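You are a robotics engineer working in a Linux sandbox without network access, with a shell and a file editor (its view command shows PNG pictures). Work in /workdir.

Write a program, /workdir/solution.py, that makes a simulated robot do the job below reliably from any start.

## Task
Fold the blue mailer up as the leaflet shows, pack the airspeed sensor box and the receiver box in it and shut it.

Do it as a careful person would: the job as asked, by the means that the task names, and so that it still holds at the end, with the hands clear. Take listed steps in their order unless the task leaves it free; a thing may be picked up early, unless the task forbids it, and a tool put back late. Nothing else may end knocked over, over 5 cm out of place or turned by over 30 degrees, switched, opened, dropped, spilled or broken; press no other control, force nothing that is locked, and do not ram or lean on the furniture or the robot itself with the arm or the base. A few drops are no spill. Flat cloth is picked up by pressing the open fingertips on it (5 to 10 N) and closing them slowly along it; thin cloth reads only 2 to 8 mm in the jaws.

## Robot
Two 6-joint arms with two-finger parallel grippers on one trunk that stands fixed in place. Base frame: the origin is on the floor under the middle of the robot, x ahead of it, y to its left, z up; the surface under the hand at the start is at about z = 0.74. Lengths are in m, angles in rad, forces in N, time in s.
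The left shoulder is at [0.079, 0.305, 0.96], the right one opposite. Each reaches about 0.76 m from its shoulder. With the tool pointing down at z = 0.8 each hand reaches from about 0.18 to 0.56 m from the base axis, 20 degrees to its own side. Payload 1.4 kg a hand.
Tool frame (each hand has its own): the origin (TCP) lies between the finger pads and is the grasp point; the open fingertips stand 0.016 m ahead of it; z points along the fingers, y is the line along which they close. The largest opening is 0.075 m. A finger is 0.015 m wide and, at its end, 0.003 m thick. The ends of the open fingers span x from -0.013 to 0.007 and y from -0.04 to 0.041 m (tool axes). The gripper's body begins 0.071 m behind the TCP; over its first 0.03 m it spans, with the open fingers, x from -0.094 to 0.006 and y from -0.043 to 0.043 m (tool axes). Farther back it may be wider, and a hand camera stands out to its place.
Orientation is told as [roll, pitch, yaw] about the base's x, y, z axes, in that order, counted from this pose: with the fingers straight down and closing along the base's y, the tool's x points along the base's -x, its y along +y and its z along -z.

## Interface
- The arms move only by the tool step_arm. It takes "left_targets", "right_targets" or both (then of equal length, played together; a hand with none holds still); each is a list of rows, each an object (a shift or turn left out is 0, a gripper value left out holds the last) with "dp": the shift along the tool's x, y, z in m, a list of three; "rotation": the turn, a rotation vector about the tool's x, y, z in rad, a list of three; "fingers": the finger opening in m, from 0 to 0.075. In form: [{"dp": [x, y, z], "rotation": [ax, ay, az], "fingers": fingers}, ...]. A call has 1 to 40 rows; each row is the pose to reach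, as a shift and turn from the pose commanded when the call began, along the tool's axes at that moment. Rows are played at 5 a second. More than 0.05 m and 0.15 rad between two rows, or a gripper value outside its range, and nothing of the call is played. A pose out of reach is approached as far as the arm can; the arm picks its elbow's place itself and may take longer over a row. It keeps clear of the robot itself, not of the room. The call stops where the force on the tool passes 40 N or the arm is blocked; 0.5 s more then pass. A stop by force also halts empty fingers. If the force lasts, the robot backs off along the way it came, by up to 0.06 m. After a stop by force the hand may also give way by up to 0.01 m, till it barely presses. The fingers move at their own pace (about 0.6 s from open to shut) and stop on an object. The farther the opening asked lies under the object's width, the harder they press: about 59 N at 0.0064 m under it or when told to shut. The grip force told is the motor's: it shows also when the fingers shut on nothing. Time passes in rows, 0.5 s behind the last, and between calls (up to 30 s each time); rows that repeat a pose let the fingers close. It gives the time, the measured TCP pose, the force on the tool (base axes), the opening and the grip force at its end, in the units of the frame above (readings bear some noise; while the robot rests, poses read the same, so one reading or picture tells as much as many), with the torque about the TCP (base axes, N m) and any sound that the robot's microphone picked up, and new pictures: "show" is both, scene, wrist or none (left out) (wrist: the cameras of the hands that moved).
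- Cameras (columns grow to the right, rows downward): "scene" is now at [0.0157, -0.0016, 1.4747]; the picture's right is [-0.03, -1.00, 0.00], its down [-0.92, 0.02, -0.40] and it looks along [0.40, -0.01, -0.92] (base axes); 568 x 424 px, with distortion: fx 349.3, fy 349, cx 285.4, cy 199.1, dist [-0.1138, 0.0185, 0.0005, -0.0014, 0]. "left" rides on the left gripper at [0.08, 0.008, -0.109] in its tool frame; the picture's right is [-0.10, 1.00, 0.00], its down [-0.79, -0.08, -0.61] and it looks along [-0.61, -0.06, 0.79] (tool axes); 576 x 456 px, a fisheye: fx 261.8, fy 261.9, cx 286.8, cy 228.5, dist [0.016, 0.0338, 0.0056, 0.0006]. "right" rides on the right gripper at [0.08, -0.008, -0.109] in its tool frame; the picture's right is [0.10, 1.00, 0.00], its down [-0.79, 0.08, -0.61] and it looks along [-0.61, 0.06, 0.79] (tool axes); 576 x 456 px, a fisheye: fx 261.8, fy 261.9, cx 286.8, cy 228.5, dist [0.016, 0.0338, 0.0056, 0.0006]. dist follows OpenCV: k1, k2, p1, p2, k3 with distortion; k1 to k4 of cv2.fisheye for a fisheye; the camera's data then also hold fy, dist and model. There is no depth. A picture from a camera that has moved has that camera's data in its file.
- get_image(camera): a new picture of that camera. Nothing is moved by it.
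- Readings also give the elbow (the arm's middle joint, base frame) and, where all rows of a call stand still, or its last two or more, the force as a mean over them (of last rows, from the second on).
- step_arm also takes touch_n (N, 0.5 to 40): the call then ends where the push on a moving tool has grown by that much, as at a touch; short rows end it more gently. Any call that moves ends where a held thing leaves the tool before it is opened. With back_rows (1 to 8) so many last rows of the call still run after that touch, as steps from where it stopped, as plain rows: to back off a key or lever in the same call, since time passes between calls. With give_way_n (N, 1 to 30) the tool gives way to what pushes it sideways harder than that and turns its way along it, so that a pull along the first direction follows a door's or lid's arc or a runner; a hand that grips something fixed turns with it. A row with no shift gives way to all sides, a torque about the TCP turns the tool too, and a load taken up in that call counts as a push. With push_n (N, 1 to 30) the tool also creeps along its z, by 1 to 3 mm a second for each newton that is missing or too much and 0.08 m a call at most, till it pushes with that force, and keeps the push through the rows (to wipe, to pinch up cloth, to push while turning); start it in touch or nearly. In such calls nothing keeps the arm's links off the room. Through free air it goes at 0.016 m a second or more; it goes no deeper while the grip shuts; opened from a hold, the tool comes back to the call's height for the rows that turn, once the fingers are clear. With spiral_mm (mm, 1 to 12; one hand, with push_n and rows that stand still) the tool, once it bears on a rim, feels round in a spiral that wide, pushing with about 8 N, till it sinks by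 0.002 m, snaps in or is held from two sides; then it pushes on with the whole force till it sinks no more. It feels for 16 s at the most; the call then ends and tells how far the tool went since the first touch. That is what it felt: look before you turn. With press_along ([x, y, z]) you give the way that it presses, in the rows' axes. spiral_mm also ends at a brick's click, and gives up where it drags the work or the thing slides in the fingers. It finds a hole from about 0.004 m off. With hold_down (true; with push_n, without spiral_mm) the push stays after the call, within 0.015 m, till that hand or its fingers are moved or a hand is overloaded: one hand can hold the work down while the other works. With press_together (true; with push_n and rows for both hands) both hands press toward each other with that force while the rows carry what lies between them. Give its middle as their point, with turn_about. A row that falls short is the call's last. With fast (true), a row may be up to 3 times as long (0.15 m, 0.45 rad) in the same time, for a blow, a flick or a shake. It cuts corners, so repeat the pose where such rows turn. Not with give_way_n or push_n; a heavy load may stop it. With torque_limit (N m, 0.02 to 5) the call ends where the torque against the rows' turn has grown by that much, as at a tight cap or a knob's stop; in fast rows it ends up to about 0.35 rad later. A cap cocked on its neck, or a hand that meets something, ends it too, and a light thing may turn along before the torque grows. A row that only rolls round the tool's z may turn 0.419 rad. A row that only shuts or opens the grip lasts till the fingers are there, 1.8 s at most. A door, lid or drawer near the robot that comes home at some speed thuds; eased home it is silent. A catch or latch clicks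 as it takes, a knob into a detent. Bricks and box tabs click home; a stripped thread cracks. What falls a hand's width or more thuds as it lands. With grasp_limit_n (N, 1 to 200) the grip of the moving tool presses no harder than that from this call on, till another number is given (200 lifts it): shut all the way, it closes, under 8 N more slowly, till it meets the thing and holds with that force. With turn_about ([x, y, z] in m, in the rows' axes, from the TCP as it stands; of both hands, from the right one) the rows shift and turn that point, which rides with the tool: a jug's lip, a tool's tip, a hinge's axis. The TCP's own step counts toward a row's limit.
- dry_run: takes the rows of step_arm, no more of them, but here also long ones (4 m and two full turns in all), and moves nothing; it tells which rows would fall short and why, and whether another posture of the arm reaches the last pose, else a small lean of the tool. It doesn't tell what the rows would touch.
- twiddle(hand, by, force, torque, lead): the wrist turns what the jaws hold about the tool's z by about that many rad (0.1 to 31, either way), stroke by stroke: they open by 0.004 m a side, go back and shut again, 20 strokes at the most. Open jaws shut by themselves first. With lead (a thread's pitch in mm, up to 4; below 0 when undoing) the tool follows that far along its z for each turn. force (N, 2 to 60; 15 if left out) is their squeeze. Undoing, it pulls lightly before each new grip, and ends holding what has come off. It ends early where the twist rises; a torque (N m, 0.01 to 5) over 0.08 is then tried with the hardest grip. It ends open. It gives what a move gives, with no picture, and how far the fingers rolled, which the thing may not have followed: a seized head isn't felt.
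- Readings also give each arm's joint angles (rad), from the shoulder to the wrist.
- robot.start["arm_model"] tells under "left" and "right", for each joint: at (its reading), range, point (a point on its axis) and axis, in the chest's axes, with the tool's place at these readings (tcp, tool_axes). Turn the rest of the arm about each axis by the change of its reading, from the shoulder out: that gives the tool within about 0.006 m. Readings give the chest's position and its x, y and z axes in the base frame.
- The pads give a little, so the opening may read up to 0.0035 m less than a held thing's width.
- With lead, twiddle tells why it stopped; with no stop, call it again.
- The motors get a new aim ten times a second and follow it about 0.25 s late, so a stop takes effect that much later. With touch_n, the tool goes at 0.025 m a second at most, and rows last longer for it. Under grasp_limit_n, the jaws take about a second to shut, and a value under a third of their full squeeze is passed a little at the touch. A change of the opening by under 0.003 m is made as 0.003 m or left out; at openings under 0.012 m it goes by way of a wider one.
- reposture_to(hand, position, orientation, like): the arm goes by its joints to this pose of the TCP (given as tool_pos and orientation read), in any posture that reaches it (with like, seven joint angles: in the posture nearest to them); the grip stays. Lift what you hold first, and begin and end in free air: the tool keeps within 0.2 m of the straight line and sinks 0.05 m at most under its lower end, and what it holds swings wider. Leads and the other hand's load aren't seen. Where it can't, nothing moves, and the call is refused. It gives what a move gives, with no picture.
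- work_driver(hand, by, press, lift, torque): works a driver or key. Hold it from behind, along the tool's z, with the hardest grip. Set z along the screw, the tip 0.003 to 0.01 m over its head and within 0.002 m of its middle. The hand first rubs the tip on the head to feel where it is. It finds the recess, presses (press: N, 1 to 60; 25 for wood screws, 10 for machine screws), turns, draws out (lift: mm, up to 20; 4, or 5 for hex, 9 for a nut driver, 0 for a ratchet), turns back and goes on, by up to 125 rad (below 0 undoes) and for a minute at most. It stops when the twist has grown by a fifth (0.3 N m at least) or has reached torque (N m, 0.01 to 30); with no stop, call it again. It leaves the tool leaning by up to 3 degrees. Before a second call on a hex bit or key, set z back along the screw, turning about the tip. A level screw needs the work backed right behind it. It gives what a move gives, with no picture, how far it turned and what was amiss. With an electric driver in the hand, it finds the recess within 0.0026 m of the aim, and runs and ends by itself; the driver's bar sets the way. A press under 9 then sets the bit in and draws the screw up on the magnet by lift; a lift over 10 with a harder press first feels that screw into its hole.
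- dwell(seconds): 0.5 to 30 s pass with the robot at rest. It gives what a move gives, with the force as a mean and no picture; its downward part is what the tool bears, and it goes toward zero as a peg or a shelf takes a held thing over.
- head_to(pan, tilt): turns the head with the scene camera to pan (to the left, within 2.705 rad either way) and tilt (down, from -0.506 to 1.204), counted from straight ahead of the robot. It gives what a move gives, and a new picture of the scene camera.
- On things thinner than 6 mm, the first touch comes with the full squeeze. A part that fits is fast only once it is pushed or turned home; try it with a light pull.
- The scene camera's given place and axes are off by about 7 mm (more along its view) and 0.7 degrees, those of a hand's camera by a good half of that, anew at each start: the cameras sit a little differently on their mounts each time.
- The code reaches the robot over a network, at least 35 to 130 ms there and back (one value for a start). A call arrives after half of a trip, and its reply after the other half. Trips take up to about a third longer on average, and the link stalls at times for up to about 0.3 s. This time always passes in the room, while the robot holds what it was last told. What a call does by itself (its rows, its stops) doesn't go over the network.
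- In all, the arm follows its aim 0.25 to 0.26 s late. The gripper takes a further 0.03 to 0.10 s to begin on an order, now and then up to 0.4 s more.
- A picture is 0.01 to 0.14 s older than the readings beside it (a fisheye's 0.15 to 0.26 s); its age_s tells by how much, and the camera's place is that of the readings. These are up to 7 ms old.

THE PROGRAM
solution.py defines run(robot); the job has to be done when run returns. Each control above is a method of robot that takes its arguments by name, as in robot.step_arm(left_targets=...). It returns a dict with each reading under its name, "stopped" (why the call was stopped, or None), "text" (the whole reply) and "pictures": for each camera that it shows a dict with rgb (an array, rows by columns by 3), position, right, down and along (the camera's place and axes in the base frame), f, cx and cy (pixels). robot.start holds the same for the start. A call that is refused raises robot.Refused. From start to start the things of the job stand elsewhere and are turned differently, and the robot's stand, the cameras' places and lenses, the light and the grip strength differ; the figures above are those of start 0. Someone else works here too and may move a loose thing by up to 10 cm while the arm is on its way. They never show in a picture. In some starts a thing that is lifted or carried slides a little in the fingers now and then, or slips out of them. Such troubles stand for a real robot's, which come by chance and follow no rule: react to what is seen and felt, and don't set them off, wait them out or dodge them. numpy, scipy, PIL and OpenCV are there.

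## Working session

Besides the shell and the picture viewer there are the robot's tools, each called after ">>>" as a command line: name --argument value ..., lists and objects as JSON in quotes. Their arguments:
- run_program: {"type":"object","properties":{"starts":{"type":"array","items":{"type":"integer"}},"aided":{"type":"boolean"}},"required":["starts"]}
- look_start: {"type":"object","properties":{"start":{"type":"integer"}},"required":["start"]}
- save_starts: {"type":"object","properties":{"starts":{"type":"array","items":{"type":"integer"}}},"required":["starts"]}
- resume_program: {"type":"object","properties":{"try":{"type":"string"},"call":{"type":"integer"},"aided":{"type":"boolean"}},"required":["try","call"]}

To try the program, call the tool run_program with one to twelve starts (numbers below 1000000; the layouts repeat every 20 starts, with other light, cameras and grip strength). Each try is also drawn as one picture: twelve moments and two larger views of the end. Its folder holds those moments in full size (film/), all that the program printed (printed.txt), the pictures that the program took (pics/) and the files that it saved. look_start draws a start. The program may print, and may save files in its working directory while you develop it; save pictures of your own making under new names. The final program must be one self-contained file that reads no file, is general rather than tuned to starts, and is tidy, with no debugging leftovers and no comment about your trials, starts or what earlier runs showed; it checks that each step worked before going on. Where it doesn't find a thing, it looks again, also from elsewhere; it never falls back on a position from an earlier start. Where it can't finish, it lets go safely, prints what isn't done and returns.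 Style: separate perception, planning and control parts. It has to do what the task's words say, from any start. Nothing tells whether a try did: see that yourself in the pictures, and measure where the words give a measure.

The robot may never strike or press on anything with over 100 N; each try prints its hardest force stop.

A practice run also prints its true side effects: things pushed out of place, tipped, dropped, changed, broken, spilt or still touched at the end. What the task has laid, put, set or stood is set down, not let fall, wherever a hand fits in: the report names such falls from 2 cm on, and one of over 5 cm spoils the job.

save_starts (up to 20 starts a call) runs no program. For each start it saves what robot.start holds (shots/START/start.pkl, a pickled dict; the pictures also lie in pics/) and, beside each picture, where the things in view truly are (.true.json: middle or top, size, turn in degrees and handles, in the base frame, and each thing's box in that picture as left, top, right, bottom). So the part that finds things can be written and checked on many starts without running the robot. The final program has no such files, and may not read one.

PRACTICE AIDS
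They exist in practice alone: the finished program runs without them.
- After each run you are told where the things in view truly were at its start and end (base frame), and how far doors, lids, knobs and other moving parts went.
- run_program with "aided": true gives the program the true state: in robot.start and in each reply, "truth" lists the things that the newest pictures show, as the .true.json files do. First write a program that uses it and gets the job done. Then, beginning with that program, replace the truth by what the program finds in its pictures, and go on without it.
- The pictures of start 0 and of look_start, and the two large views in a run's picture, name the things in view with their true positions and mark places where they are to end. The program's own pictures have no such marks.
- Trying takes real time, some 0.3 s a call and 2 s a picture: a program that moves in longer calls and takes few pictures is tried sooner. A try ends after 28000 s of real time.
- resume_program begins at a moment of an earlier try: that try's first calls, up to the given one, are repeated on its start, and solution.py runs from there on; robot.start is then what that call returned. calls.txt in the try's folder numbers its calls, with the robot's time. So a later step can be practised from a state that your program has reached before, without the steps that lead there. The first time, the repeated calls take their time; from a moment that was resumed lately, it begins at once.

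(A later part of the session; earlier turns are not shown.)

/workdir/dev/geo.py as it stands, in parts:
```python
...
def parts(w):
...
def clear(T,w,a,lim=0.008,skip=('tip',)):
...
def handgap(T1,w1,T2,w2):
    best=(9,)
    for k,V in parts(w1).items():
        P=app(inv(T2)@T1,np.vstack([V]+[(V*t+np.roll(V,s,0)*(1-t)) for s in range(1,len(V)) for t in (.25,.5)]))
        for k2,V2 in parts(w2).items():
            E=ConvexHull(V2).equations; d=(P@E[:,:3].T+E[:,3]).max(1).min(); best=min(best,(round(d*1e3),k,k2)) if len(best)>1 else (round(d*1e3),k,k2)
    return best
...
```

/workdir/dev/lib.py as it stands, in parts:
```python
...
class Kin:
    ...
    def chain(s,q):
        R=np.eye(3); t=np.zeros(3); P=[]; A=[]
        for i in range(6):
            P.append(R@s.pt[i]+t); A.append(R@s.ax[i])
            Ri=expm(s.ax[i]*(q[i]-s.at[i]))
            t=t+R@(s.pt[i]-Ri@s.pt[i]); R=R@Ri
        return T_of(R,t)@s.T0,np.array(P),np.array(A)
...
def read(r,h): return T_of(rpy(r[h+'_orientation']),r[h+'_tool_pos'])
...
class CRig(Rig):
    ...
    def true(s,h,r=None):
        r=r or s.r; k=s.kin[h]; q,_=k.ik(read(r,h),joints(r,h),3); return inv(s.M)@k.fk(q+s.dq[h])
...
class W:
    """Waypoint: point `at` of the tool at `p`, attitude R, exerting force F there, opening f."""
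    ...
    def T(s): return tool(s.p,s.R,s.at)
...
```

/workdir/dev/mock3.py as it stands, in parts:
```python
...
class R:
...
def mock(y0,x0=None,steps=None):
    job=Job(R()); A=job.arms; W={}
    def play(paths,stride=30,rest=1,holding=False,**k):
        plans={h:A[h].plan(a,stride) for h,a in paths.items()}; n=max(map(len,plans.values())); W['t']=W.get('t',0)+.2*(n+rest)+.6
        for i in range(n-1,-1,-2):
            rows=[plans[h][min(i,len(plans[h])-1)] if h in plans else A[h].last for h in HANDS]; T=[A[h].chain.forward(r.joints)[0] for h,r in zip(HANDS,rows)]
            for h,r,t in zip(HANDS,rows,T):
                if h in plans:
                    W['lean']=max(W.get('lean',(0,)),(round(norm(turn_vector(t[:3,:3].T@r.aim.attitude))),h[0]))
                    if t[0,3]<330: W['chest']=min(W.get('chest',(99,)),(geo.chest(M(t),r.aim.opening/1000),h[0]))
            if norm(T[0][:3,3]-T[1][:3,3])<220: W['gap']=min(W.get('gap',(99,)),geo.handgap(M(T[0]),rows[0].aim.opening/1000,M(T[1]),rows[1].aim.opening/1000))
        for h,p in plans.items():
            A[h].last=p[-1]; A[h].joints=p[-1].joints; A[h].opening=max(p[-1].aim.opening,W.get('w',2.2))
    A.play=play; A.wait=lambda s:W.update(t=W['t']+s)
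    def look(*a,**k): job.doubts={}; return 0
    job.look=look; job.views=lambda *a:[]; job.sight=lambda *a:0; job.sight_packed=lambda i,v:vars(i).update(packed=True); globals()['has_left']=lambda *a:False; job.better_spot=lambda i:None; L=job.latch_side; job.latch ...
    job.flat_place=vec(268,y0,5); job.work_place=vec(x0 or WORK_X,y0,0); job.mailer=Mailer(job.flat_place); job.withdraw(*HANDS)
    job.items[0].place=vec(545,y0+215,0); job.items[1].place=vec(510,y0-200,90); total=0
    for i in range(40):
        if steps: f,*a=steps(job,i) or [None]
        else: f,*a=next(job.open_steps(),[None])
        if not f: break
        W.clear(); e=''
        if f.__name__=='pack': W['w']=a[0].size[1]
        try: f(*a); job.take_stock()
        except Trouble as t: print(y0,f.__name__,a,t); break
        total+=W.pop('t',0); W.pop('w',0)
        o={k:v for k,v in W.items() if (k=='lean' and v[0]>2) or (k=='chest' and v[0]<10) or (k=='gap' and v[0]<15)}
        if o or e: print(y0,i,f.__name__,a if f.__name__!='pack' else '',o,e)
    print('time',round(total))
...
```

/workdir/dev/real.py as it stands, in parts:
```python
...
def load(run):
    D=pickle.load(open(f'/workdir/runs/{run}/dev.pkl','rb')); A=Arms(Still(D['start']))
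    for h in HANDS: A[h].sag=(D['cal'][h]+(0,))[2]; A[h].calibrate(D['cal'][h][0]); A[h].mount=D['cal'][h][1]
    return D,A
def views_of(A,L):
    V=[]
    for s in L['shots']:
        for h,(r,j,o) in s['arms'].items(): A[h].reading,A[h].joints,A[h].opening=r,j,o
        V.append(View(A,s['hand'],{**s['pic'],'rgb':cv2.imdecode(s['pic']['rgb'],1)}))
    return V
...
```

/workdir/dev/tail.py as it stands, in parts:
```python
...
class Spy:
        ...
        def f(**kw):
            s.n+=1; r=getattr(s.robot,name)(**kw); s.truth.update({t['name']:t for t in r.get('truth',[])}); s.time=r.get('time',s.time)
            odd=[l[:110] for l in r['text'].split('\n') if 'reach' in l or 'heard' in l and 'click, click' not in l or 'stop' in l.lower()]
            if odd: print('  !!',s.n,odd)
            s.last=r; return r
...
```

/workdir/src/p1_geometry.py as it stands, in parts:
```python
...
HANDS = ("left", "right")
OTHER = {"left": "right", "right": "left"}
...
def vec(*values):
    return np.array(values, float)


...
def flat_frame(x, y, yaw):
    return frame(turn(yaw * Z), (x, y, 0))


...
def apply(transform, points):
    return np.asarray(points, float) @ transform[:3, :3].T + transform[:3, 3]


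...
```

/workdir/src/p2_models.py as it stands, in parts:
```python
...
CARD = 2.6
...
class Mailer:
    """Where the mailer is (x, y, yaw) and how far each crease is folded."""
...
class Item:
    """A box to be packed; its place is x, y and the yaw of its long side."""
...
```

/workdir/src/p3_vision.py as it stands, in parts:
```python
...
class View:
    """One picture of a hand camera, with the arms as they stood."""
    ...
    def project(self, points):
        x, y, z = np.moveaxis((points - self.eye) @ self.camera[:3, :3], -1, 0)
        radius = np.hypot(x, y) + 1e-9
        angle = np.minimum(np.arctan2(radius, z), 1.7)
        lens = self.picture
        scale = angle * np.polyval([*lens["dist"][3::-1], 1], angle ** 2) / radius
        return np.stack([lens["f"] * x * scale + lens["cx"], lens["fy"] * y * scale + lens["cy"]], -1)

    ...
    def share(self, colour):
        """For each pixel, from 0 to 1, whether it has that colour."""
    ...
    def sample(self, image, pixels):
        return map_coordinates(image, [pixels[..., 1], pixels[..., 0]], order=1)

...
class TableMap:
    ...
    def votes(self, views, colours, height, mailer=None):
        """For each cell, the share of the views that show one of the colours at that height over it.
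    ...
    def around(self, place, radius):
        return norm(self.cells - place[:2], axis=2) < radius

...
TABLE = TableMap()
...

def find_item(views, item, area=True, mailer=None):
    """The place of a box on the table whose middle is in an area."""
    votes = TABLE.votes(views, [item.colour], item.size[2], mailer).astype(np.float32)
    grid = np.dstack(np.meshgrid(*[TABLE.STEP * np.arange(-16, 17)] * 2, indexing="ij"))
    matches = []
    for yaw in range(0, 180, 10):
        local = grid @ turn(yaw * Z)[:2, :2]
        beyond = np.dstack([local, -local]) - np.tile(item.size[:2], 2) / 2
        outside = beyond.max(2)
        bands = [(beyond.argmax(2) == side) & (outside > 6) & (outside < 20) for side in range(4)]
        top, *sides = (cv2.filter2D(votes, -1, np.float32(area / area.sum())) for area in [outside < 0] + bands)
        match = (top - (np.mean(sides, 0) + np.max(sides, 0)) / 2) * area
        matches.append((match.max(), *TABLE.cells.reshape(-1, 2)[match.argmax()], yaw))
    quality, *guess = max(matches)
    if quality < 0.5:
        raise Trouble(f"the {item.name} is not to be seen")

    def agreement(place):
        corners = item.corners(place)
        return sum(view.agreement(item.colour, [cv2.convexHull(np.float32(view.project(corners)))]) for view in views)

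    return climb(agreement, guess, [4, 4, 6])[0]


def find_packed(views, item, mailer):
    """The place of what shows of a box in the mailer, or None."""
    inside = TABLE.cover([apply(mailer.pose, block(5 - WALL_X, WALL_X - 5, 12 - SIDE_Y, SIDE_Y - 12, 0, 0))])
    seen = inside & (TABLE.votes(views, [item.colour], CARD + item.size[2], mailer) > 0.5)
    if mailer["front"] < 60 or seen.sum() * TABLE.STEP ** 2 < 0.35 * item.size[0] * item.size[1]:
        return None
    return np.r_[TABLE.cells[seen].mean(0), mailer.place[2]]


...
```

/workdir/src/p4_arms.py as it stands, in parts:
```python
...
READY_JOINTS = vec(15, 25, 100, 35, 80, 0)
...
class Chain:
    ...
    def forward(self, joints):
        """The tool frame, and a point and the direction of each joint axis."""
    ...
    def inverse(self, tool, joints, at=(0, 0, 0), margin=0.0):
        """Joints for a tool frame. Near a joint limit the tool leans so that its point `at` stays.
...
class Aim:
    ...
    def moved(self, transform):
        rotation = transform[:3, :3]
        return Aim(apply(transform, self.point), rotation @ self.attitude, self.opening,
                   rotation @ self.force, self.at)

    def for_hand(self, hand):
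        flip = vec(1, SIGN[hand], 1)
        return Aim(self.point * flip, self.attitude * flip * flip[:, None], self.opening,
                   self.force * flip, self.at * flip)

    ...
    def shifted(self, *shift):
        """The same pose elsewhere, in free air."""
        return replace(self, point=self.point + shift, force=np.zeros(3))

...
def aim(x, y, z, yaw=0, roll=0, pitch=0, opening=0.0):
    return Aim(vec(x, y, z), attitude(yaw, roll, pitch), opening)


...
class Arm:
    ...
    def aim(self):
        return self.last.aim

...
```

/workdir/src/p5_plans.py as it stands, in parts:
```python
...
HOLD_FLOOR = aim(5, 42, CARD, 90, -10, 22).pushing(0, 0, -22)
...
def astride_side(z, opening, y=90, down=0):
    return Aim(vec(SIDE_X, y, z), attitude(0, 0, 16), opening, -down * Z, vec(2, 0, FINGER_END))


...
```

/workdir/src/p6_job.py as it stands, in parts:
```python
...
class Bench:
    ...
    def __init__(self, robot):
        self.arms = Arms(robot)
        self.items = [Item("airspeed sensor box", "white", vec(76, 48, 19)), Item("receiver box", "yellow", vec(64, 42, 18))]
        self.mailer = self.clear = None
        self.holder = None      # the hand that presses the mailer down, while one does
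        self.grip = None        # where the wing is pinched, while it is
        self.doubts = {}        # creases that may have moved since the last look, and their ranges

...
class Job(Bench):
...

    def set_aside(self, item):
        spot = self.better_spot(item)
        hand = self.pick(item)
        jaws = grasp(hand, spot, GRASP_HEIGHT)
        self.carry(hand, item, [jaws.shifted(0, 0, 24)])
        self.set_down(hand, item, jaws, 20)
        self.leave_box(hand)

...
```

View /workdir/tmp/a.png

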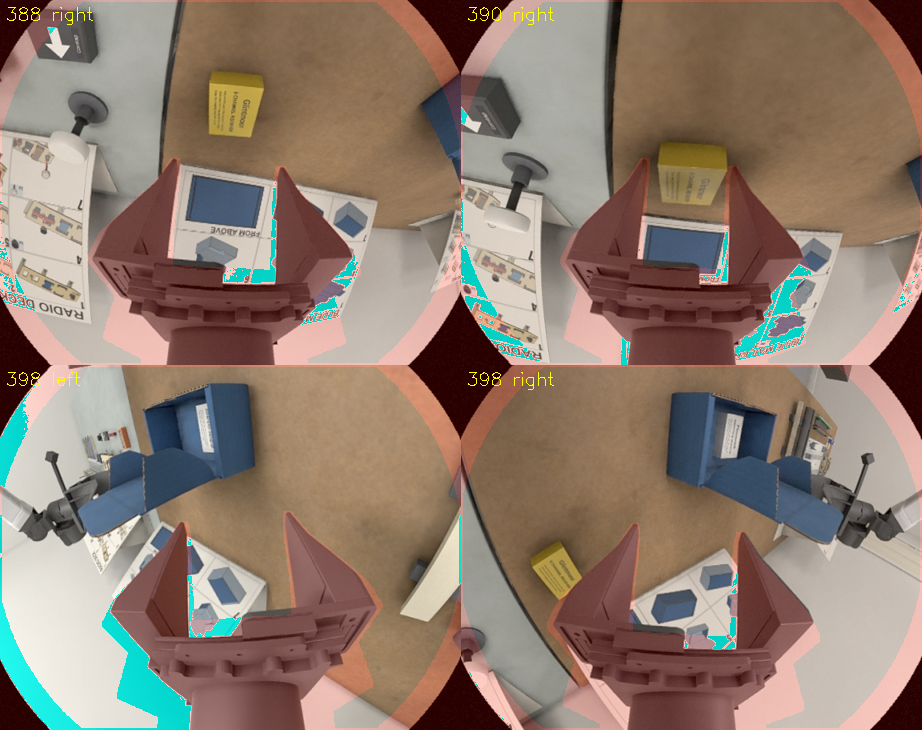

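View /workdir/tmp/b.png

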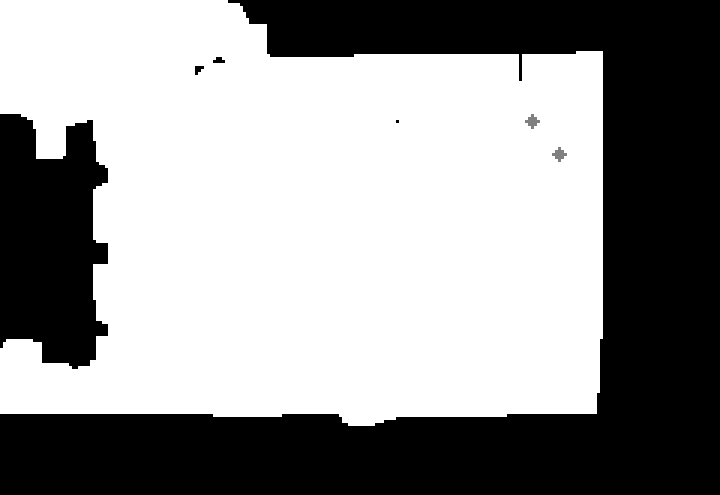

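```bash
cd /workdir && cat > tmp/t.py <<'EOF'
exec(open('/workdir/dev/real.py').read())
D,A=load('105_start26'); it=Item("receiver box","yellow",vec(64,42,18)); P=vec(552,-264,14)
grid=np.dstack(np.meshgrid(*[np.linspace(-0.4,0.4,9)*s for s in it.size[:2]],18)).reshape(-1,3)
allv=[]
for L in D['looks']:
    if 382<=L['n']<=416:
        for v in views_of(A,L):
            px=v.project(apply(flat_frame(*P),grid)); u=v.sample(v.usable,px)
            if u.mean()>.05:
                m=u>.9; f=lambda im:np.round(np.percentile(v.sample(im,px)[m],[20,50,80]),2)
                print(L['n'],v.arm.hand,'usable',u.mean().round(2),'share',v.sample(v.share('yellow'),px)[m].mean().round(2),'Y',f(v.yellowness),'R',f(v.redness),'br',f(v.brightness), 'table Y,R',np.median(v.yellowness[v.share('brown')>.9]).round(3),np.median(v.redness[v.share('brown')>.9]).round(3))
            else: print(L['n'],v.arm.hand,'-')
EOF
python tmp/t.py
```

```text
382 left usable 1.0 share 0.0 Y [-0.2 -0.2 -0.2] R [-0.2 -0.2 -0.2] br [38.4 38.7 39.1] table Y,R 0.177 0.129
382 right usable 1.0 share 1.0 Y [0.4 0.4 0.5] R [0.1 0.1 0.1] br [ 96.  101.6 105.2] table Y,R 0.183 0.15
385 left usable 1.0 share 0.0 Y [-0.2 -0.2 -0.2] R [-0.2 -0.2 -0.2] br [38.4 38.7 39.1] table Y,R 0.177 0.129
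385 right usable 1.0 share 1.0 Y [0.4 0.4 0.5] R [0.1 0.1 0.1] br [ 96.  101.6 105.2] table Y,R 0.183 0.15
385 left usable 0.9 share 0.03 Y [-0.2 -0.2 -0.2] R [-0.2 -0.2 -0.2] br [27.3 34.4 38.6] table Y,R 0.181 0.13
385 right usable 1.0 share 1.0 Y [0.5 0.5 0.5] R [0.1 0.1 0.1] br [130.9 139.2 149.3] table Y,R 0.184 0.15
388 right usable 1.0 share 1.0 Y [0.4 0.5 0.5] R [0.1 0.1 0.1] br [ 88.2 105.7 114.8] table Y,R 0.19 0.153
390 right usable 1.0 share 0.68 Y [0.2 0.3 0.3] R [0.1 0.1 0.1] br [78.3 87.8 99. ] table Y,R 0.187 0.151
398 left usable 1.0 share 0.0 Y [-0.2 -0.2 -0.2] R [-0.2 -0.2 -0.2] br [40.  40.5 41. ] table Y,R 0.176 0.129
398 right usable 0.93 share 1.0 Y [0.4 0.4 0.5] R [0.1 0.1 0.1] br [ 96.7 101.6 105. ] table Y,R 0.183 0.15
401 left usable 1.0 share 0.0 Y [-0.2 -0.2 -0.2] R [-0.2 -0.2 -0.2] br [40.  40.5 41. ] table Y,R 0.176 0.129
401 right usable 0.93 share 1.0 Y [0.4 0.4 0.5] R [0.1 0.1 0.1] br [ 96.7 101.6 105. ] table Y,R 0.183 0.15
401 left usable 0.86 share 0.0 Y [-0.2 -0.2 -0.2] R [-0.2 -0.2 -0.2] br [25.3 30.9 34.9] table Y,R 0.183 0.131
401 right usable 1.0 share 1.0 Y [0.5 0.5 0.5] R [0.1 0.1 0.1] br [143.5 152.1 162.2] table Y,R 0.182 0.149
404 left usable 0.89 share 1.0 Y [0.4 0.4 0.4] R [0.1 0.1 0.1] br [137.8 147.4 152.4] table Y,R 0.18 0.13
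404 right usable 1.0 share 1.0 Y [0.5 0.5 0.5] R [0.1 0.1 0.1] br [143.1 147.2 155.2] table Y,R 0.177 0.148
407 left usable 1.0 share 0.0 Y [-0.2 -0.2 -0.2] R [-0.2 -0.2 -0.2] br [31.4 37.1 60.6] table Y,R 0.178 0.129
407 right usable 0.66 share 1.0 Y [0.4 0.5 0.5] R [0.1 0.1 0.1] br [120.3 126.  133.3] table Y,R 0.178 0.148
410 left usable 1.0 share 0.0 Y [-0.2 -0.1 -0. ] R [-0.2 -0.1 -0. ] br [39.2 56.3 75.2] table Y,R 0.182 0.131
410 right usable 1.0 share 1.0 Y [0.4 0.5 0.5] R [0.1 0.1 0.1] br [ 84.6 103.2 114. ] table Y,R 0.19 0.153
413 left usable 1.0 share 0.0 Y [-0.2 -0.2 -0.1] R [-0.2 -0.2 -0.1] br [28.2 54.5 66. ] table Y,R 0.181 0.131
413 right usable 1.0 share 1.0 Y [0.5 0.5 0.5] R [0.1 0.1 0.1] br [115.9 126.7 134.9] table Y,R 0.183 0.15
416 left usable 0.92 share 0.04 Y [-0.2 -0.2 -0.2] R [-0.2 -0.2 -0.2] br [27.4 34.  38.5] table Y,R 0.182 0.131
416 right usable 1.0 share 1.0 Y [0.5 0.5 0.5] R [0.1 0.1 0.1] br [133.6 142.4 153.2] table Y,R 0.184 0.15
```

```bash
cd /workdir && cat > tmp/t.py <<'EOF'
exec(open('/workdir/dev/real.py').read())
D,A=load('105_start26'); it=Item("receiver box","yellow",vec(64,42,18)); P=vec(552,-264,14)
import inspect
src=open('/workdir/src/p3_vision.py').read(); i=src.index('def find_item'); j=src.index('def find_packed')
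exec(src[i:j].replace('    if quality < 0.5:','    print("q",round(quality,2),guess)\n    if quality < 0.0:'))
V=[];m=None
for L in D['looks']:
    if L['n'] in (404,407,410,413,416): V+=views_of(A,L)
    if L['n']==401: m=Mailer(*L['result'])
    if L['n']==390: v390=views_of(A,L)
print(find_item(V,it,D['clear'],m)); print(find_item(v390,it,TABLE.around(P,130)&D['clear']))
a=TABLE.votes(V,['yellow'],18,m); b=TABLE.votes(v390,['yellow'],18)
cv2.imwrite('/workdir/tmp/a.png',cv2.resize(np.uint8(255*np.vstack([a[::-1,::-1],b[::-1,::-1]])),None,fx=3,fy=3,interpolation=0))
EOF
python tmp/t.py; cat runs/105_start26/printed.txt | tail -12
```

```text
q 0.84 [np.float64(544.0), np.float64(-268.0), 20]
[ 554.5 -266.    14. ]
q 0.46 [np.float64(528.0), np.float64(-276.0), 160]
[ 554.5 -270.   187. ]
fold_wing right @321 (403 2 2) L=-2 rW=100
pack white @347 (403 1 2) 
pack (receiver box): the receiver box is not between the fingers
pack yellow @369 (403 1 2) lW=97 L=-1 rW=100 T=-1
pack (receiver box): the receiver box is not to be seen
pack yellow @385 (403 1 2) lW=97 L=-1 rW=100 T=-1
pack (receiver box): the receiver box is not to be seen
pack yellow @416 (403 1 2) lW=97 L=-1 rW=100 T=-1
pack (receiver box): the receiver box is not to be seen
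pack yellow @447 (403 1 2) lW=97 L=-1 rW=100 T=-1
pack yellow @478 
FAILED 478 Trouble('pack (receiver box) does not succeed') 
```

```bash
cd /workdir && cat > tmp/t.py <<'EOF'
exec(open('/workdir/dev/real.py').read())
src=open('/workdir/src/p3_vision.py').read(); i=src.index('def find_item'); j=src.index('def find_packed')
Q=[0]
exec(src[i:j].replace('    if quality < 0.5:','    Q[0]=quality\n    if quality < -1.0:'))
old=View.share
def new(self,colour):
    if colour!='yellow': return old(self,colour)
    ramp=lambda v,a,b: np.clip((v-a)/(b-a),0,1)
    g=self.yellowness-2.2*self.redness; t=np.median(np.r_[g[(self.blueness<-0.2)&(g<-0.04)],-0.125])
    return ramp(g-t,0.07,0.11)*ramp(self.yellowness,0.12,0.17)
its=[Item("airspeed sensor box","white",vec(76,48,19)),Item("receiver box","yellow",vec(64,42,18))]
for run in sorted(glob.glob('/workdir/runs/090_*')+glob.glob('/workdir/runs/105_*')):
    D,A=load(run.split('/')[-1]); out=[]
    for L in D['looks']:
        if len(L['shots'])==1 and L['step'].split()[0] in('pack','set_aside') and 'result' not in L:
            it=its[L['step'].split()[1]=='yellow']; t=L['truth'].get(it.name)
            if not t or t['centre'][2]>0.7505: continue
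            P=apply(D['G'],[*(1000*np.array(t['centre'][:2])),0])[:2]; z=L['tool'][L['shots'][0]['hand']][2,3]; s=f"{it.colour[0]}{'c' if z<40 else 'h'}"
            for f in (old,new)[:1+(it.colour=='yellow')]:
                View.share=f; V=views_of(A,L); p=find_item(V,it,TABLE.around(P,130)&D['clear']); s+=f" {Q[0]:.2f}/{norm(p[:2]-P):.0f}"
            out.append(s)
    print(run[-11:],' | '.join(out))
EOF
python tmp/t.py
```

```text
090_start13 wh 0.82/6 | wc 0.59/8 | wh 0.76/5 | wc 0.56/9 | yh 0.89/5 0.88/5 | yc 0.70/3 0.69/3
090_start16 yh 0.88/2 0.87/2 | yc 0.69/1 0.67/1 | wh 0.94/2 | wc 0.74/1 | yh 0.83/5 0.82/5 | yc 0.62/4 0.63/4
090_start18 wh 0.90/5 | wc 0.72/6 | yh 0.89/5 0.87/4 | yc 0.65/2 0.67/2
/090_start9 wh 0.90/2 | wc 0.71/2 | wh 0.96/3 | wc 0.77/4 | yh 0.89/2 0.89/2 | yc 0.62/2 0.65/2
105_start19 yh 0.84/3 0.84/3 | yc 0.61/2 0.63/2
105_start20 wh 0.95/7 | wc 0.72/7
105_start21 wh 0.90/3 | wc 0.69/3 | yh 0.92/0 0.88/1 | yc 0.67/3 0.65/2 | wh 0.96/3 | wc 0.72/5 | yh 0.88/2 0.84/3 | yc 0.63/3 0.66/3
105_start22 yh 0.88/1 0.88/1 | yc 0.72/1 0.71/1 | wh 0.94/2 | wc 0.74/1 | yh 0.84/2 0.84/1 | yc 0.67/2 0.67/2
105_start23 wh 0.92/3 | wc 0.68/3 | yh 0.90/4 0.86/3 | yc 0.53/6 0.62/3
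105_start24 wh 0.91/4 | wc 0.75/5 | yh 0.88/2 0.87/1 | yc 0.69/1 0.66/1 | wh 0.95/5 | wc 0.79/7 | yh 0.84/3 0.84/2 | yc 0.65/2 0.64/3
105_start25 yh 0.91/2 0.91/2 | yc 0.65/1 0.67/1 | wh 0.91/4 | wc 0.69/3
105_start26 wh 0.92/4 | wc 0.74/6 | yh 0.87/6 0.84/6 | yc 0.90/4 0.88/4 | yh 0.87/5 0.85/4 | yc 0.46/5 0.63/3 | yh 0.88/5 0.84/4 | yc 0.49/4 0.63/3 | yh 0.87/4 0.84/4 | yc 0.46/10 0.62/4
```

```bash
cd /workdir && cat > tmp/t.py <<'EOF'
import sys; sys.path.insert(0,'/workdir/dev')
import geo
exec(open('/workdir/dev/real.py').read())
def M(T): T=T.copy(); T[:3,3]=T[:3,3]/1000+[0,0,.74]; return T
for run in sorted(glob.glob('/workdir/runs/090_*')+glob.glob('/workdir/runs/105_*')):
    D,A=load(run.split('/')[-1]); s=''
    for hand in HANDS:
        st=[v[1] for k,v in D['states'].items()]
        P=[t['place'] for t in D['trace'] if t['step']=='fold_side '+hand and t['place'] is not None]
        if not P: continue
        pose=flat_frame(*P[3]); T=[];R=[]
        for h,a in ((hand,astride_side(17,28,82,3)),(OTHER[hand],HOLD_FLOOR.shifted(0,0,7))):
            a=a.for_hand(h).moved(pose); j=A[h].chain.inverse(a.tool,READY_JOINTS,a.at,6)[0]; T.append(a.tool); R.append(A[h].read_chain.forward(j)[0])
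        s+=f" {hand} true{geo.handgap(M(T[0]),.028,M(T[1]),0)} read{geo.handgap(M(R[0]),.028,M(R[1]),0)}"
    print(run[-11:],s)
EOF
python tmp/t.py; grep -h "meet" runs/105_start19/printed.txt | head -2; python dev/mock3.py -90,70
```

```text
090_start13  left true(15, 'body', 'root+') read(8, 'body', 'root-') right true(15, 'body', 'root+') read(10, 'body', 'root+')
090_start16  left true(15, 'body', 'root+') read(14, 'body', 'root+') right true(15, 'body', 'root+') read(13, 'body', 'root+')
090_start18  left true(15, 'body', 'root+') read(20, 'body', 'root+') right true(15, 'body', 'root+') read(19, 'body', 'root+')
/090_start9  left true(15, 'body', 'root+') read(17, 'body', 'root+') right true(15, 'body', 'root+') read(16, 'body', 'root-')
105_start19  left true(15, 'body', 'root+') read(8, 'body', 'root-')
105_start20  left true(15, 'body', 'root+') read(8, 'body', 'root+')
105_start21  left true(15, 'body', 'root+') read(18, 'body', 'root+') right true(15, 'body', 'root+') read(16, 'body', 'root+')
105_start22  left true(15, 'body', 'root+') read(11, 'body', 'root+') right true(15, 'body', 'root+') read(10, 'body', 'root+')
105_start23  left true(15, 'body', 'root+') read(12, 'body', 'root+')
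105_start24  left true(15, 'body', 'root+') read(23, 'body', 'root+') right true(15, 'body', 'root+') read(24, 'body', 'root-')
105_start25  left true(15, 'body', 'root+') read(8, 'body', 'root-')
105_start26  left true(15, 'body', 'root+') read(17, 'body', 'root+') right true(15, 'body', 'root+') read(16, 'body', 'root+')
  !! 241 ['right hand out of reach, approached as far as the arm can: row 4 (row 4: the arm would meet the other arm; sho']
  !! 268 ['right hand out of reach, approached as far as the arm can: row 4 (row 4: the arm would meet the other arm; sho']
-90.0 12 fold_tuck [] {'lean': (9, 'r')} 
time 889
70.0 1 fold_back_wall [] {'lean': (7, 'l')} 
70.0 12 fold_tuck [] {'lean': (10, 'l')} 
time 890
```

```bash
cd /workdir && python - <<'EOF'
s=open('/workdir/dev/mock3.py').read()
s=s.replace("            if norm(T[0][:3,3]-T[1][:3,3])<220: W['gap']=min(W.get('gap',(99,)),geo.handgap(M(T[0]),rows[0].aim.opening/1000,M(T[1]),rows[1].aim.opening/1000))",
"""            for key,U in (('gap',T),('cgap',[r.command for r in rows])):
                if norm(U[0][:3,3]-U[1][:3,3])<260: W[key]=min(W.get(key,(99,)),geo.handgap(M(U[0]),rows[0].aim.opening/1000,M(U[1]),rows[1].aim.opening/1000),geo.handgap(M(U[1]),rows[1].aim.opening/1000,M(U[0]),rows[0].aim.opening/1000))""")
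s=s.replace("(k=='gap' and v[0]<15)","('gap' in k and v[0]<35)").replace("range(n-1,-1,-2)","range(n-1,-1,-1)")
open('/workdir/dev/mock3.py','w').write(s)
EOF
python dev/mock3.py 20; cat > tmp/t.py <<'EOF'
import sys; sys.path.insert(0,'/workdir/dev')
import geo
exec(open('/workdir/dev/real.py').read())
def M(T): T=T.copy(); T[:3,3]=T[:3,3]/1000; return T
w=astride_side(17,28,82,3).for_hand('right').tool
a1=dict(F=85,B=84,L=-2,lBE=100,lFE=100); a2=dict(F=89,B=88,L=-2,lBE=90,lFE=90,lO=90,lP=80,lI=99)
for x,y,yaw,r,p in ((5,42,90,-10,22),(5,36,90,-10,30),(5,30,90,-10,35),(5,24,90,-10,39),(5,18,90,-10,43),(10,30,100,-10,35),(10,30,110,-10,35),(5,30,90,-18,35),(5,36,105,-18,30)):
    h=aim(x,y,CARD,yaw,r,p); print((x,y,yaw,r,p),geo.handgap(M(w),.028,M(h.shifted(0,0,7).tool),0),geo.handgap(M(h.shifted(0,0,7).tool),0,M(w),.028),'|',geo.clear(M(h.tool),0,a1,.012,('tip',)),'|',geo.clear(M(h.tool),0,a2,.012))
EOF
python tmp/t.py
```

```text
20.0 0 pry_wing [] {'gap': (22, 'root-', 'root-')} 
20.0 2 fold_front_wall [] {'gap': (18, 'fin-', 'root-')} 
20.0 6 fold_side ['left'] {'gap': (14, 'body', 'root+'), 'cgap': (16, 'body', 'root-')} 
20.0 7 fold_side ['right'] {'gap': (14, 'body', 'root+'), 'cgap': (16, 'root+', 'root+')} 
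20.0 8 fold_wing ['left'] {'gap': (17, 'tip+', 'body')} 
20.0 9 fold_wing ['right'] {'gap': (17, 'tip-', 'body')} 
20.0 12 fold_tuck [] {'lean': (9, 'l')} 
time 890
(5, 42, 90, -10, 22) (15, 'body', 'root+') (17, 'root+', 'body') | root-/lFE:7 body/lFE:8 fin-/lFE:9 root+/lFE:9 fin+/lFE:9 | body/F:7 root-/lP:7 root-/lI:7 body/lI:7 body/lP:7
(5, 36, 90, -10, 30) (22, 'body', 'root+') (24, 'root+', 'root+') | root-/lFE:1 body/lFE:3 root+/lFE:6 fin+/lFE:7 fin-/lFE:7 | root-/lP:0 root-/lI:0 body/lP:1 body/lI:1 root+/lP:3
(5, 30, 90, -10, 35) (25, 'body', 'root+') (26, 'root-', 'root+') | root-/lFE:-1 body/lFE:0 root+/lFE:5 root+/lBE:6 fin-/base:7 | body/lP:-2 body/lI:-2 root-/lP:-2 root-/lI:-2 root+/lP:0
(5, 24, 90, -10, 39) (27, 'body', 'root+') (28, 'root-', 'root+') | root-/lFE:-2 body/lFE:-1 root+/lFE:5 root+/lBE:6 body/lBE:6 | body/lP:-3 body/lI:-3 root-/lI:-1 root+/lP:-1 root+/lI:-1
(5, 18, 90, -10, 43) (30, 'body', 'root+') (30, 'root+', 'root+') | body/lFE:-3 root-/lFE:-2 root+/lBE:4 body/lBE:4 root+/lFE:5 | body/lP:-5 body/lI:-5 body/lFE:-1 body/lO:-0 root-/lI:1
(10, 30, 100, -10, 35) (26, 'body', 'root+') (28, 'root+', 'root+') | root-/lFE:-1 body/lFE:2 root+/lBE:5 root-/lBE:5 fin-/lFE:5 | root-/lP:-4 root-/lI:-4 body/lP:-2 body/lO:-2 root-/lO:-1
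(10, 30, 110, -10, 35) (27, 'body', 'root+') (29, 'root+', 'root+') | root-/lBE:2 root+/lBE:3 body/L:4 body/lW:5 root-/lFE:5 | root-/lP:-6 root-/lI:-6 root-/lO:-3 body/lO:-0 body/lP:-0
(5, 30, 90, -18, 35) (25, 'body', 'root+') (27, 'root+', 'root+') | root-/lFE:-3 body/lFE:-2 body/F:0 root+/lFE:3 fin-/base:6 | body/lP:-6 body/lI:-6 body/F:-4 body/lFE:-2 root-/lP:-2
(5, 36, 105, -18, 30) (28, 'body', 'body') (28, 'root+', 'root+') | root-/lFE:-6 body/lFE:1 fin-/lFE:3 fin-/base:7 body/F:7 | root-/lP:-7 root-/lI:-7 root-/lO:-3 body/lP:-3 body/lO:-3
```

```bash
cd /workdir && cat > dev/moved.py <<'EOF'
# python dev/moved.py 105 : when did other things move?
import sys,glob,pickle,numpy as np
for r in sorted(glob.glob(f'/workdir/runs/{sys.argv[1]}_*')):
    D=pickle.load(open(r+'/dev.pkl','rb')); last={}
    for L in D['looks']:
        for k,t in L['truth'].items():
            if k.startswith('blue') or k.endswith(' box') or 'centre' not in t: continue
            p=1000*np.array(t['centre'])
            if k in last and np.linalg.norm(p-last[k][0])>1.5: print(r.split('/')[-1],k,last[k][1:],'->',L['n'],L['step'],last[k][0],p)
            last[k]=(p,L['n'],L['step'])
EOF
python dev/moved.py 105; python dev/moved.py 090; python dev/tr.py 105_start21 42 56;  python dev/tr.py 105_start21 300 312; python dev/ev.py 105 'fold_front' | head -0; python dev/tr.py 105_start20 130 146; python dev/tr.py 105_start22 130 146
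```

```text
105_start21 trailing edge strip (81, 'pry_wing') -> 267 fold_side left [317. 312. 760.] [320. 296. 760.]
-- set_aside white
43 t54 l[463 173 75] m[2 -1 1] w75 |   B=-0
45 t57 l[464 173 5] m[1 0 0] w68 |   
47 t61 l[464 173 5] m[1 0 -1] w47 g13 |   
48 t64 l[535 192 29] m[-1 1 -1] w47 g13 |   
49 t66 l[535 192 14] m[-1 1 -1] w47 g13 |   
50 t67 l[535 192 5] m[-2 1 -0] f[0 0 -1] w47 g12 |   
51 t68 l[535 192 5] m[0 -1 1] w68 |   
52 t70 l[535 192 105] m[-1 1 -1] w68 |   
53 t73 l[307 138 140] m[-1 -1 -1] w74 r[333 -191 140] m[-2 -0 -1] w75 |   B=1
-- set_aside yellow
56 t76 r[486 -227 75] m[2 -0 0] w75 |   
-- fold_side right
300 t677 l[451 167 142] m[-1 0 1] w75 r[469 -213 142] m[-0 -0 -0] w75 |   
303 t680 l[330 136 140] m[1 -0 -1] w75 r[346 -194 140] m[-1 1 0] w75 |   
-- fold_wing left
306 t684 r[400 -59 103] m[-0 -1 -0] w0 |   
308 t685 r[409 -59 103] m[-0 -0 0] w0 |   
310 t687 r[400 -62 103] m[0 -2 -2] w0 |   
312 t688 r[399 -61 28] m[-2 -0 0] w0 |   
-- fold_front_wall
130 t241 r[308 -115 34] m[1 1 1] f[2 0 -0] w0 |   F=46
131 t242 r[325 -115 47] m[-5 -1 -3] f[2 0 -1] w0 |   F=58
132 t242 r[338 -113 52] m[-9 -2 -3] f[3 0 -1] F[4 1 -3] w0 |   F=68
133 t243 r[349 -113 53] m[-3 -0 -2] f[4 1 -3] w0 |   F=84
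134 t244 r[360 -113 53] m[-9 -1 -5] f[5 1 -3] w0 |   F=90
135 t245 r[370 -113 49] m[-6 -1 -4] f[5 1 -3] w0 |   F=108
136 t246 r[380 -113 44] m[-4 -2 -3] f[5 1 -3] w0 |   F=125
137 t246 r[387 -113 39] m[19 3 12] f[6 1 -4] F[3 1 -4] w0 |   F=89 rFE=-1 lFE=-1
138 t248 r[390 -113 36] m[18 -13 -2] f[7 1 -8] F[3 2 -5] w0 |   F=66
140 t280 r[330 -113 49] m[0 -1 0] w0 |   F=58
141 t282 r[330 -113 109] m[-1 1 -1] w0 |   
142 t285 r[339 -252 140] m[-1 -1 -0] w75 |   
143 t288 l[424 -50 110] m[0 -2 -1] w0 | (408 -86 0.6)  
144 t291 l[335 78 140] m[-1 0 -3] w75 r[339 -252 140] m[-1 -1 0] w75 |   B=82
145 t294 l[457 104 142] m[-1 -1 1] w75 r[461 -276 142] m[0 -1 0] w75 |   B=83 F=59
-- fold_front_wall
130 t238 r[317 36 34] m[1 1 -2] f[2 0 0] w0 |   F=46
131 t238 r[334 36 47] m[-3 -1 -4] f[2 -0 1] w0 |   F=61
132 t239 r[347 38 52] m[-9 -1 -4] f[1 -1 2] w0 |   F=68
133 t240 r[358 39 53] m[-4 -0 -0] f[2 -1 1] w0 |   F=84
134 t241 r[369 39 53] m[-3 -0 -0] f[3 -0 0] w0 |   F=96
135 t242 r[379 40 49] m[-1 -0 -0] f[4 0 -1] w0 |   F=112
136 t242 r[389 40 44] m[-0 -0 -1] f[4 0 -2] w0 |   F=126
137 t243 r[396 41 39] m[1 2 3] f[3 0 -2] w0 |   F=135 lFE=-1 rFE=-1
138 t244 r[398 41 36] m[1 1 1] f[6 0 -6] w0 |   F=139 rFE=-8 lFE=-8
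140 t276 r[339 38 49] m[-2 -1 -3] w0 |   F=84 rFE=-1 lFE=-1
141 t278 r[339 38 109] m[-0 -0 -1] w0 |   
142 t281 r[353 -101 140] m[0 -1 -0] w75 |   
143 t284 l[430 105 110] m[-0 -1 1] w0 |   
144 t287 l[336 229 140] m[-2 1 -1] w75 r[353 -101 140] m[1 -1 -0] w75 |   F=85
145 t290 l[456 260 142] m[-0 -0 0] w75 r[476 -119 142] m[-0 -1 0] w75 |   Exception ignored on flushing sys.stdout:
BrokenPipeError: [Errno 32] Broken pipe
```

```bash
cd /workdir && python - <<'EOF'
import json,glob
T={}
for f in glob.glob('/workdir/shots/1/pics/*.true.json'):
    j=json.load(open(f)); j=j if isinstance(j,list) else j.get('things',j)
    for t in j: T[t['name']]=t
for k,t in T.items():
    if not k.startswith('blue mailer '): print(k,t.get('centre'),t.get('size'),t.get('yaw'))
EOF
cat > tmp/t.py <<'EOF'
import sys; sys.path.insert(0,'/workdir/dev'); sys.argv=sys.argv[:1]
exec(open('/workdir/dev/mock3.py').read().replace("                if h in plans:\n","                if h in plans:\n                    LOW(W,h,t,r,y0)\n").replace("o={k:v","o={'far':W['far']} if W.get('far',(0,))[0]>280 else {}; oo={k:v"))
def LOW(W,h,t,r,y0):
    for k,V in geo.parts(r.aim.opening/1000).items():
        V=V*1000; P=apply(t,np.vstack([V]+[(V*u+np.roll(V,s,0)*(1-u)) for s in range(1,len(V)) for u in (.25,.5)])); P=P[P[:,2]<38]
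        if len(P): i=np.abs(P[:,1]-y0).argmax(); W['far']=max(W.get('far',(0,)),(round(abs(P[i,1]-y0)),round(P[i,0]),round(P[i,2]),k,h,tuple(np.round(r.aim.point-[409,y0,0]))))
mock(0.)
EOF
python tmp/t.py
```

```text
blue mailer [0.238, -0.03, 0.741] [0.186, 0.113, 0.003] -90.0
airspeed sensor box [0.468, 0.168, 0.749] [0.076, 0.048, 0.019] -36.0
receiver box [0.489, -0.219, 0.749] [0.064, 0.042, 0.018] 60.0
carbon tube [0.317, 0.462, 0.759] [0.326, 0.01, 0.01] 0.0
spruce stringer [0.317, 0.422, 0.758] [0.326, 0.006, 0.008] 0.0
leading edge strip [0.317, 0.375, 0.765] [0.306, 0.018, 0.023] 0.0
strip holder [0.317, 0.38, 0.75] [0.196, 0.22, 0.02] -90.0
battery pack [0.307, -0.465, 0.75] [0.034, 0.07, 0.02] -86.0
trailing edge strip [0.317, 0.312, 0.76] [0.306, 0.038, 0.013] 0.0
clamp bar [0.287, -0.615, 0.746] [0.086, 0.013, 0.013] -90.0
autopilot [0.412, -0.465, 0.748] [0.036, 0.05, 0.017] -180.0
satellite antenna [0.502, -0.465, 0.773] [0.042, 0.042, 0.058] -90.0
wing panel leaflet [0.62, 0.715, 0.873] [0.42, 0.193, 0.265] -90.0
antenna holder [0.502, -0.465, 0.75] [0.048, 0.048, 0.02] -90.0
0.0 6 fold_side ['left'] {'far': (348, 388, 38, 'body', 'left', (np.float64(12.0), np.float64(234.0), np.float64(1.0)))} 
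0.0 7 fold_side ['right'] {'far': (348, 388, 38, 'body', 'right', (np.float64(12.0), np.float64(-234.0), np.float64(1.0)))} 
time 889
```

```bash
cd /workdir; ls; wc -l src/*; cat mk.py; cat dev/ed.py
```

```text
dev
mk.py
pics
runs
shots
solution.py
src
start0
tmp
   98 src/p1_geometry.py
  171 src/p2_models.py
  389 src/p3_vision.py
  320 src/p4_arms.py
  363 src/p5_plans.py
  685 src/p6_job.py
 2026 total
# python mk.py [clean] [K=V ...] [extra.py]
import sys,glob
src=''.join(open(f).read() for f in sorted(glob.glob('/workdir/src/p*.py')))
o=dict(VERBOSE='False',RESUME='None',LAST='99',HOOK='lambda job,i: None'); o.update(a.split('=',1) for a in sys.argv[1:] if '=' in a)
if 'clean' not in sys.argv: src+='\n'+'\n'.join(f'{k}={v}' for k,v in o.items())+open('/workdir/dev/tail.py').read()+''.join(open(a).read() for a in sys.argv[1:] if a.endswith('.py'))
open('/workdir/solution.py','w').write(src)
import glob
def sub(old,new,n=1):
    hits=[p for p in sorted(glob.glob('/workdir/src/p*.py'))+['/workdir/dev/tail.py'] if old in open(p).read()]
    assert len(hits)==1,(len(hits),old[:70]); s=open(hits[0]).read(); assert n==0 or s.count(old)==n,(s.count(old),old[:70]); open(hits[0],'w').write(s.replace(old,new))
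def between(a,b,new):
    "replaces from the start of a up to the start of b"
    hits=[p for p in sorted(glob.glob('/workdir/src/p*.py'))+['/workdir/dev/tail.py'] if a in open(p).read()]
    assert len(hits)==1,(len(hits),a[:70]); s=open(hits[0]).read(); assert s.count(a)==1,a; i=s.index(a); j=s.index(b,i+1) if b else len(s); open(hits[0],'w').write(s[:i]+new+s[j:])
```

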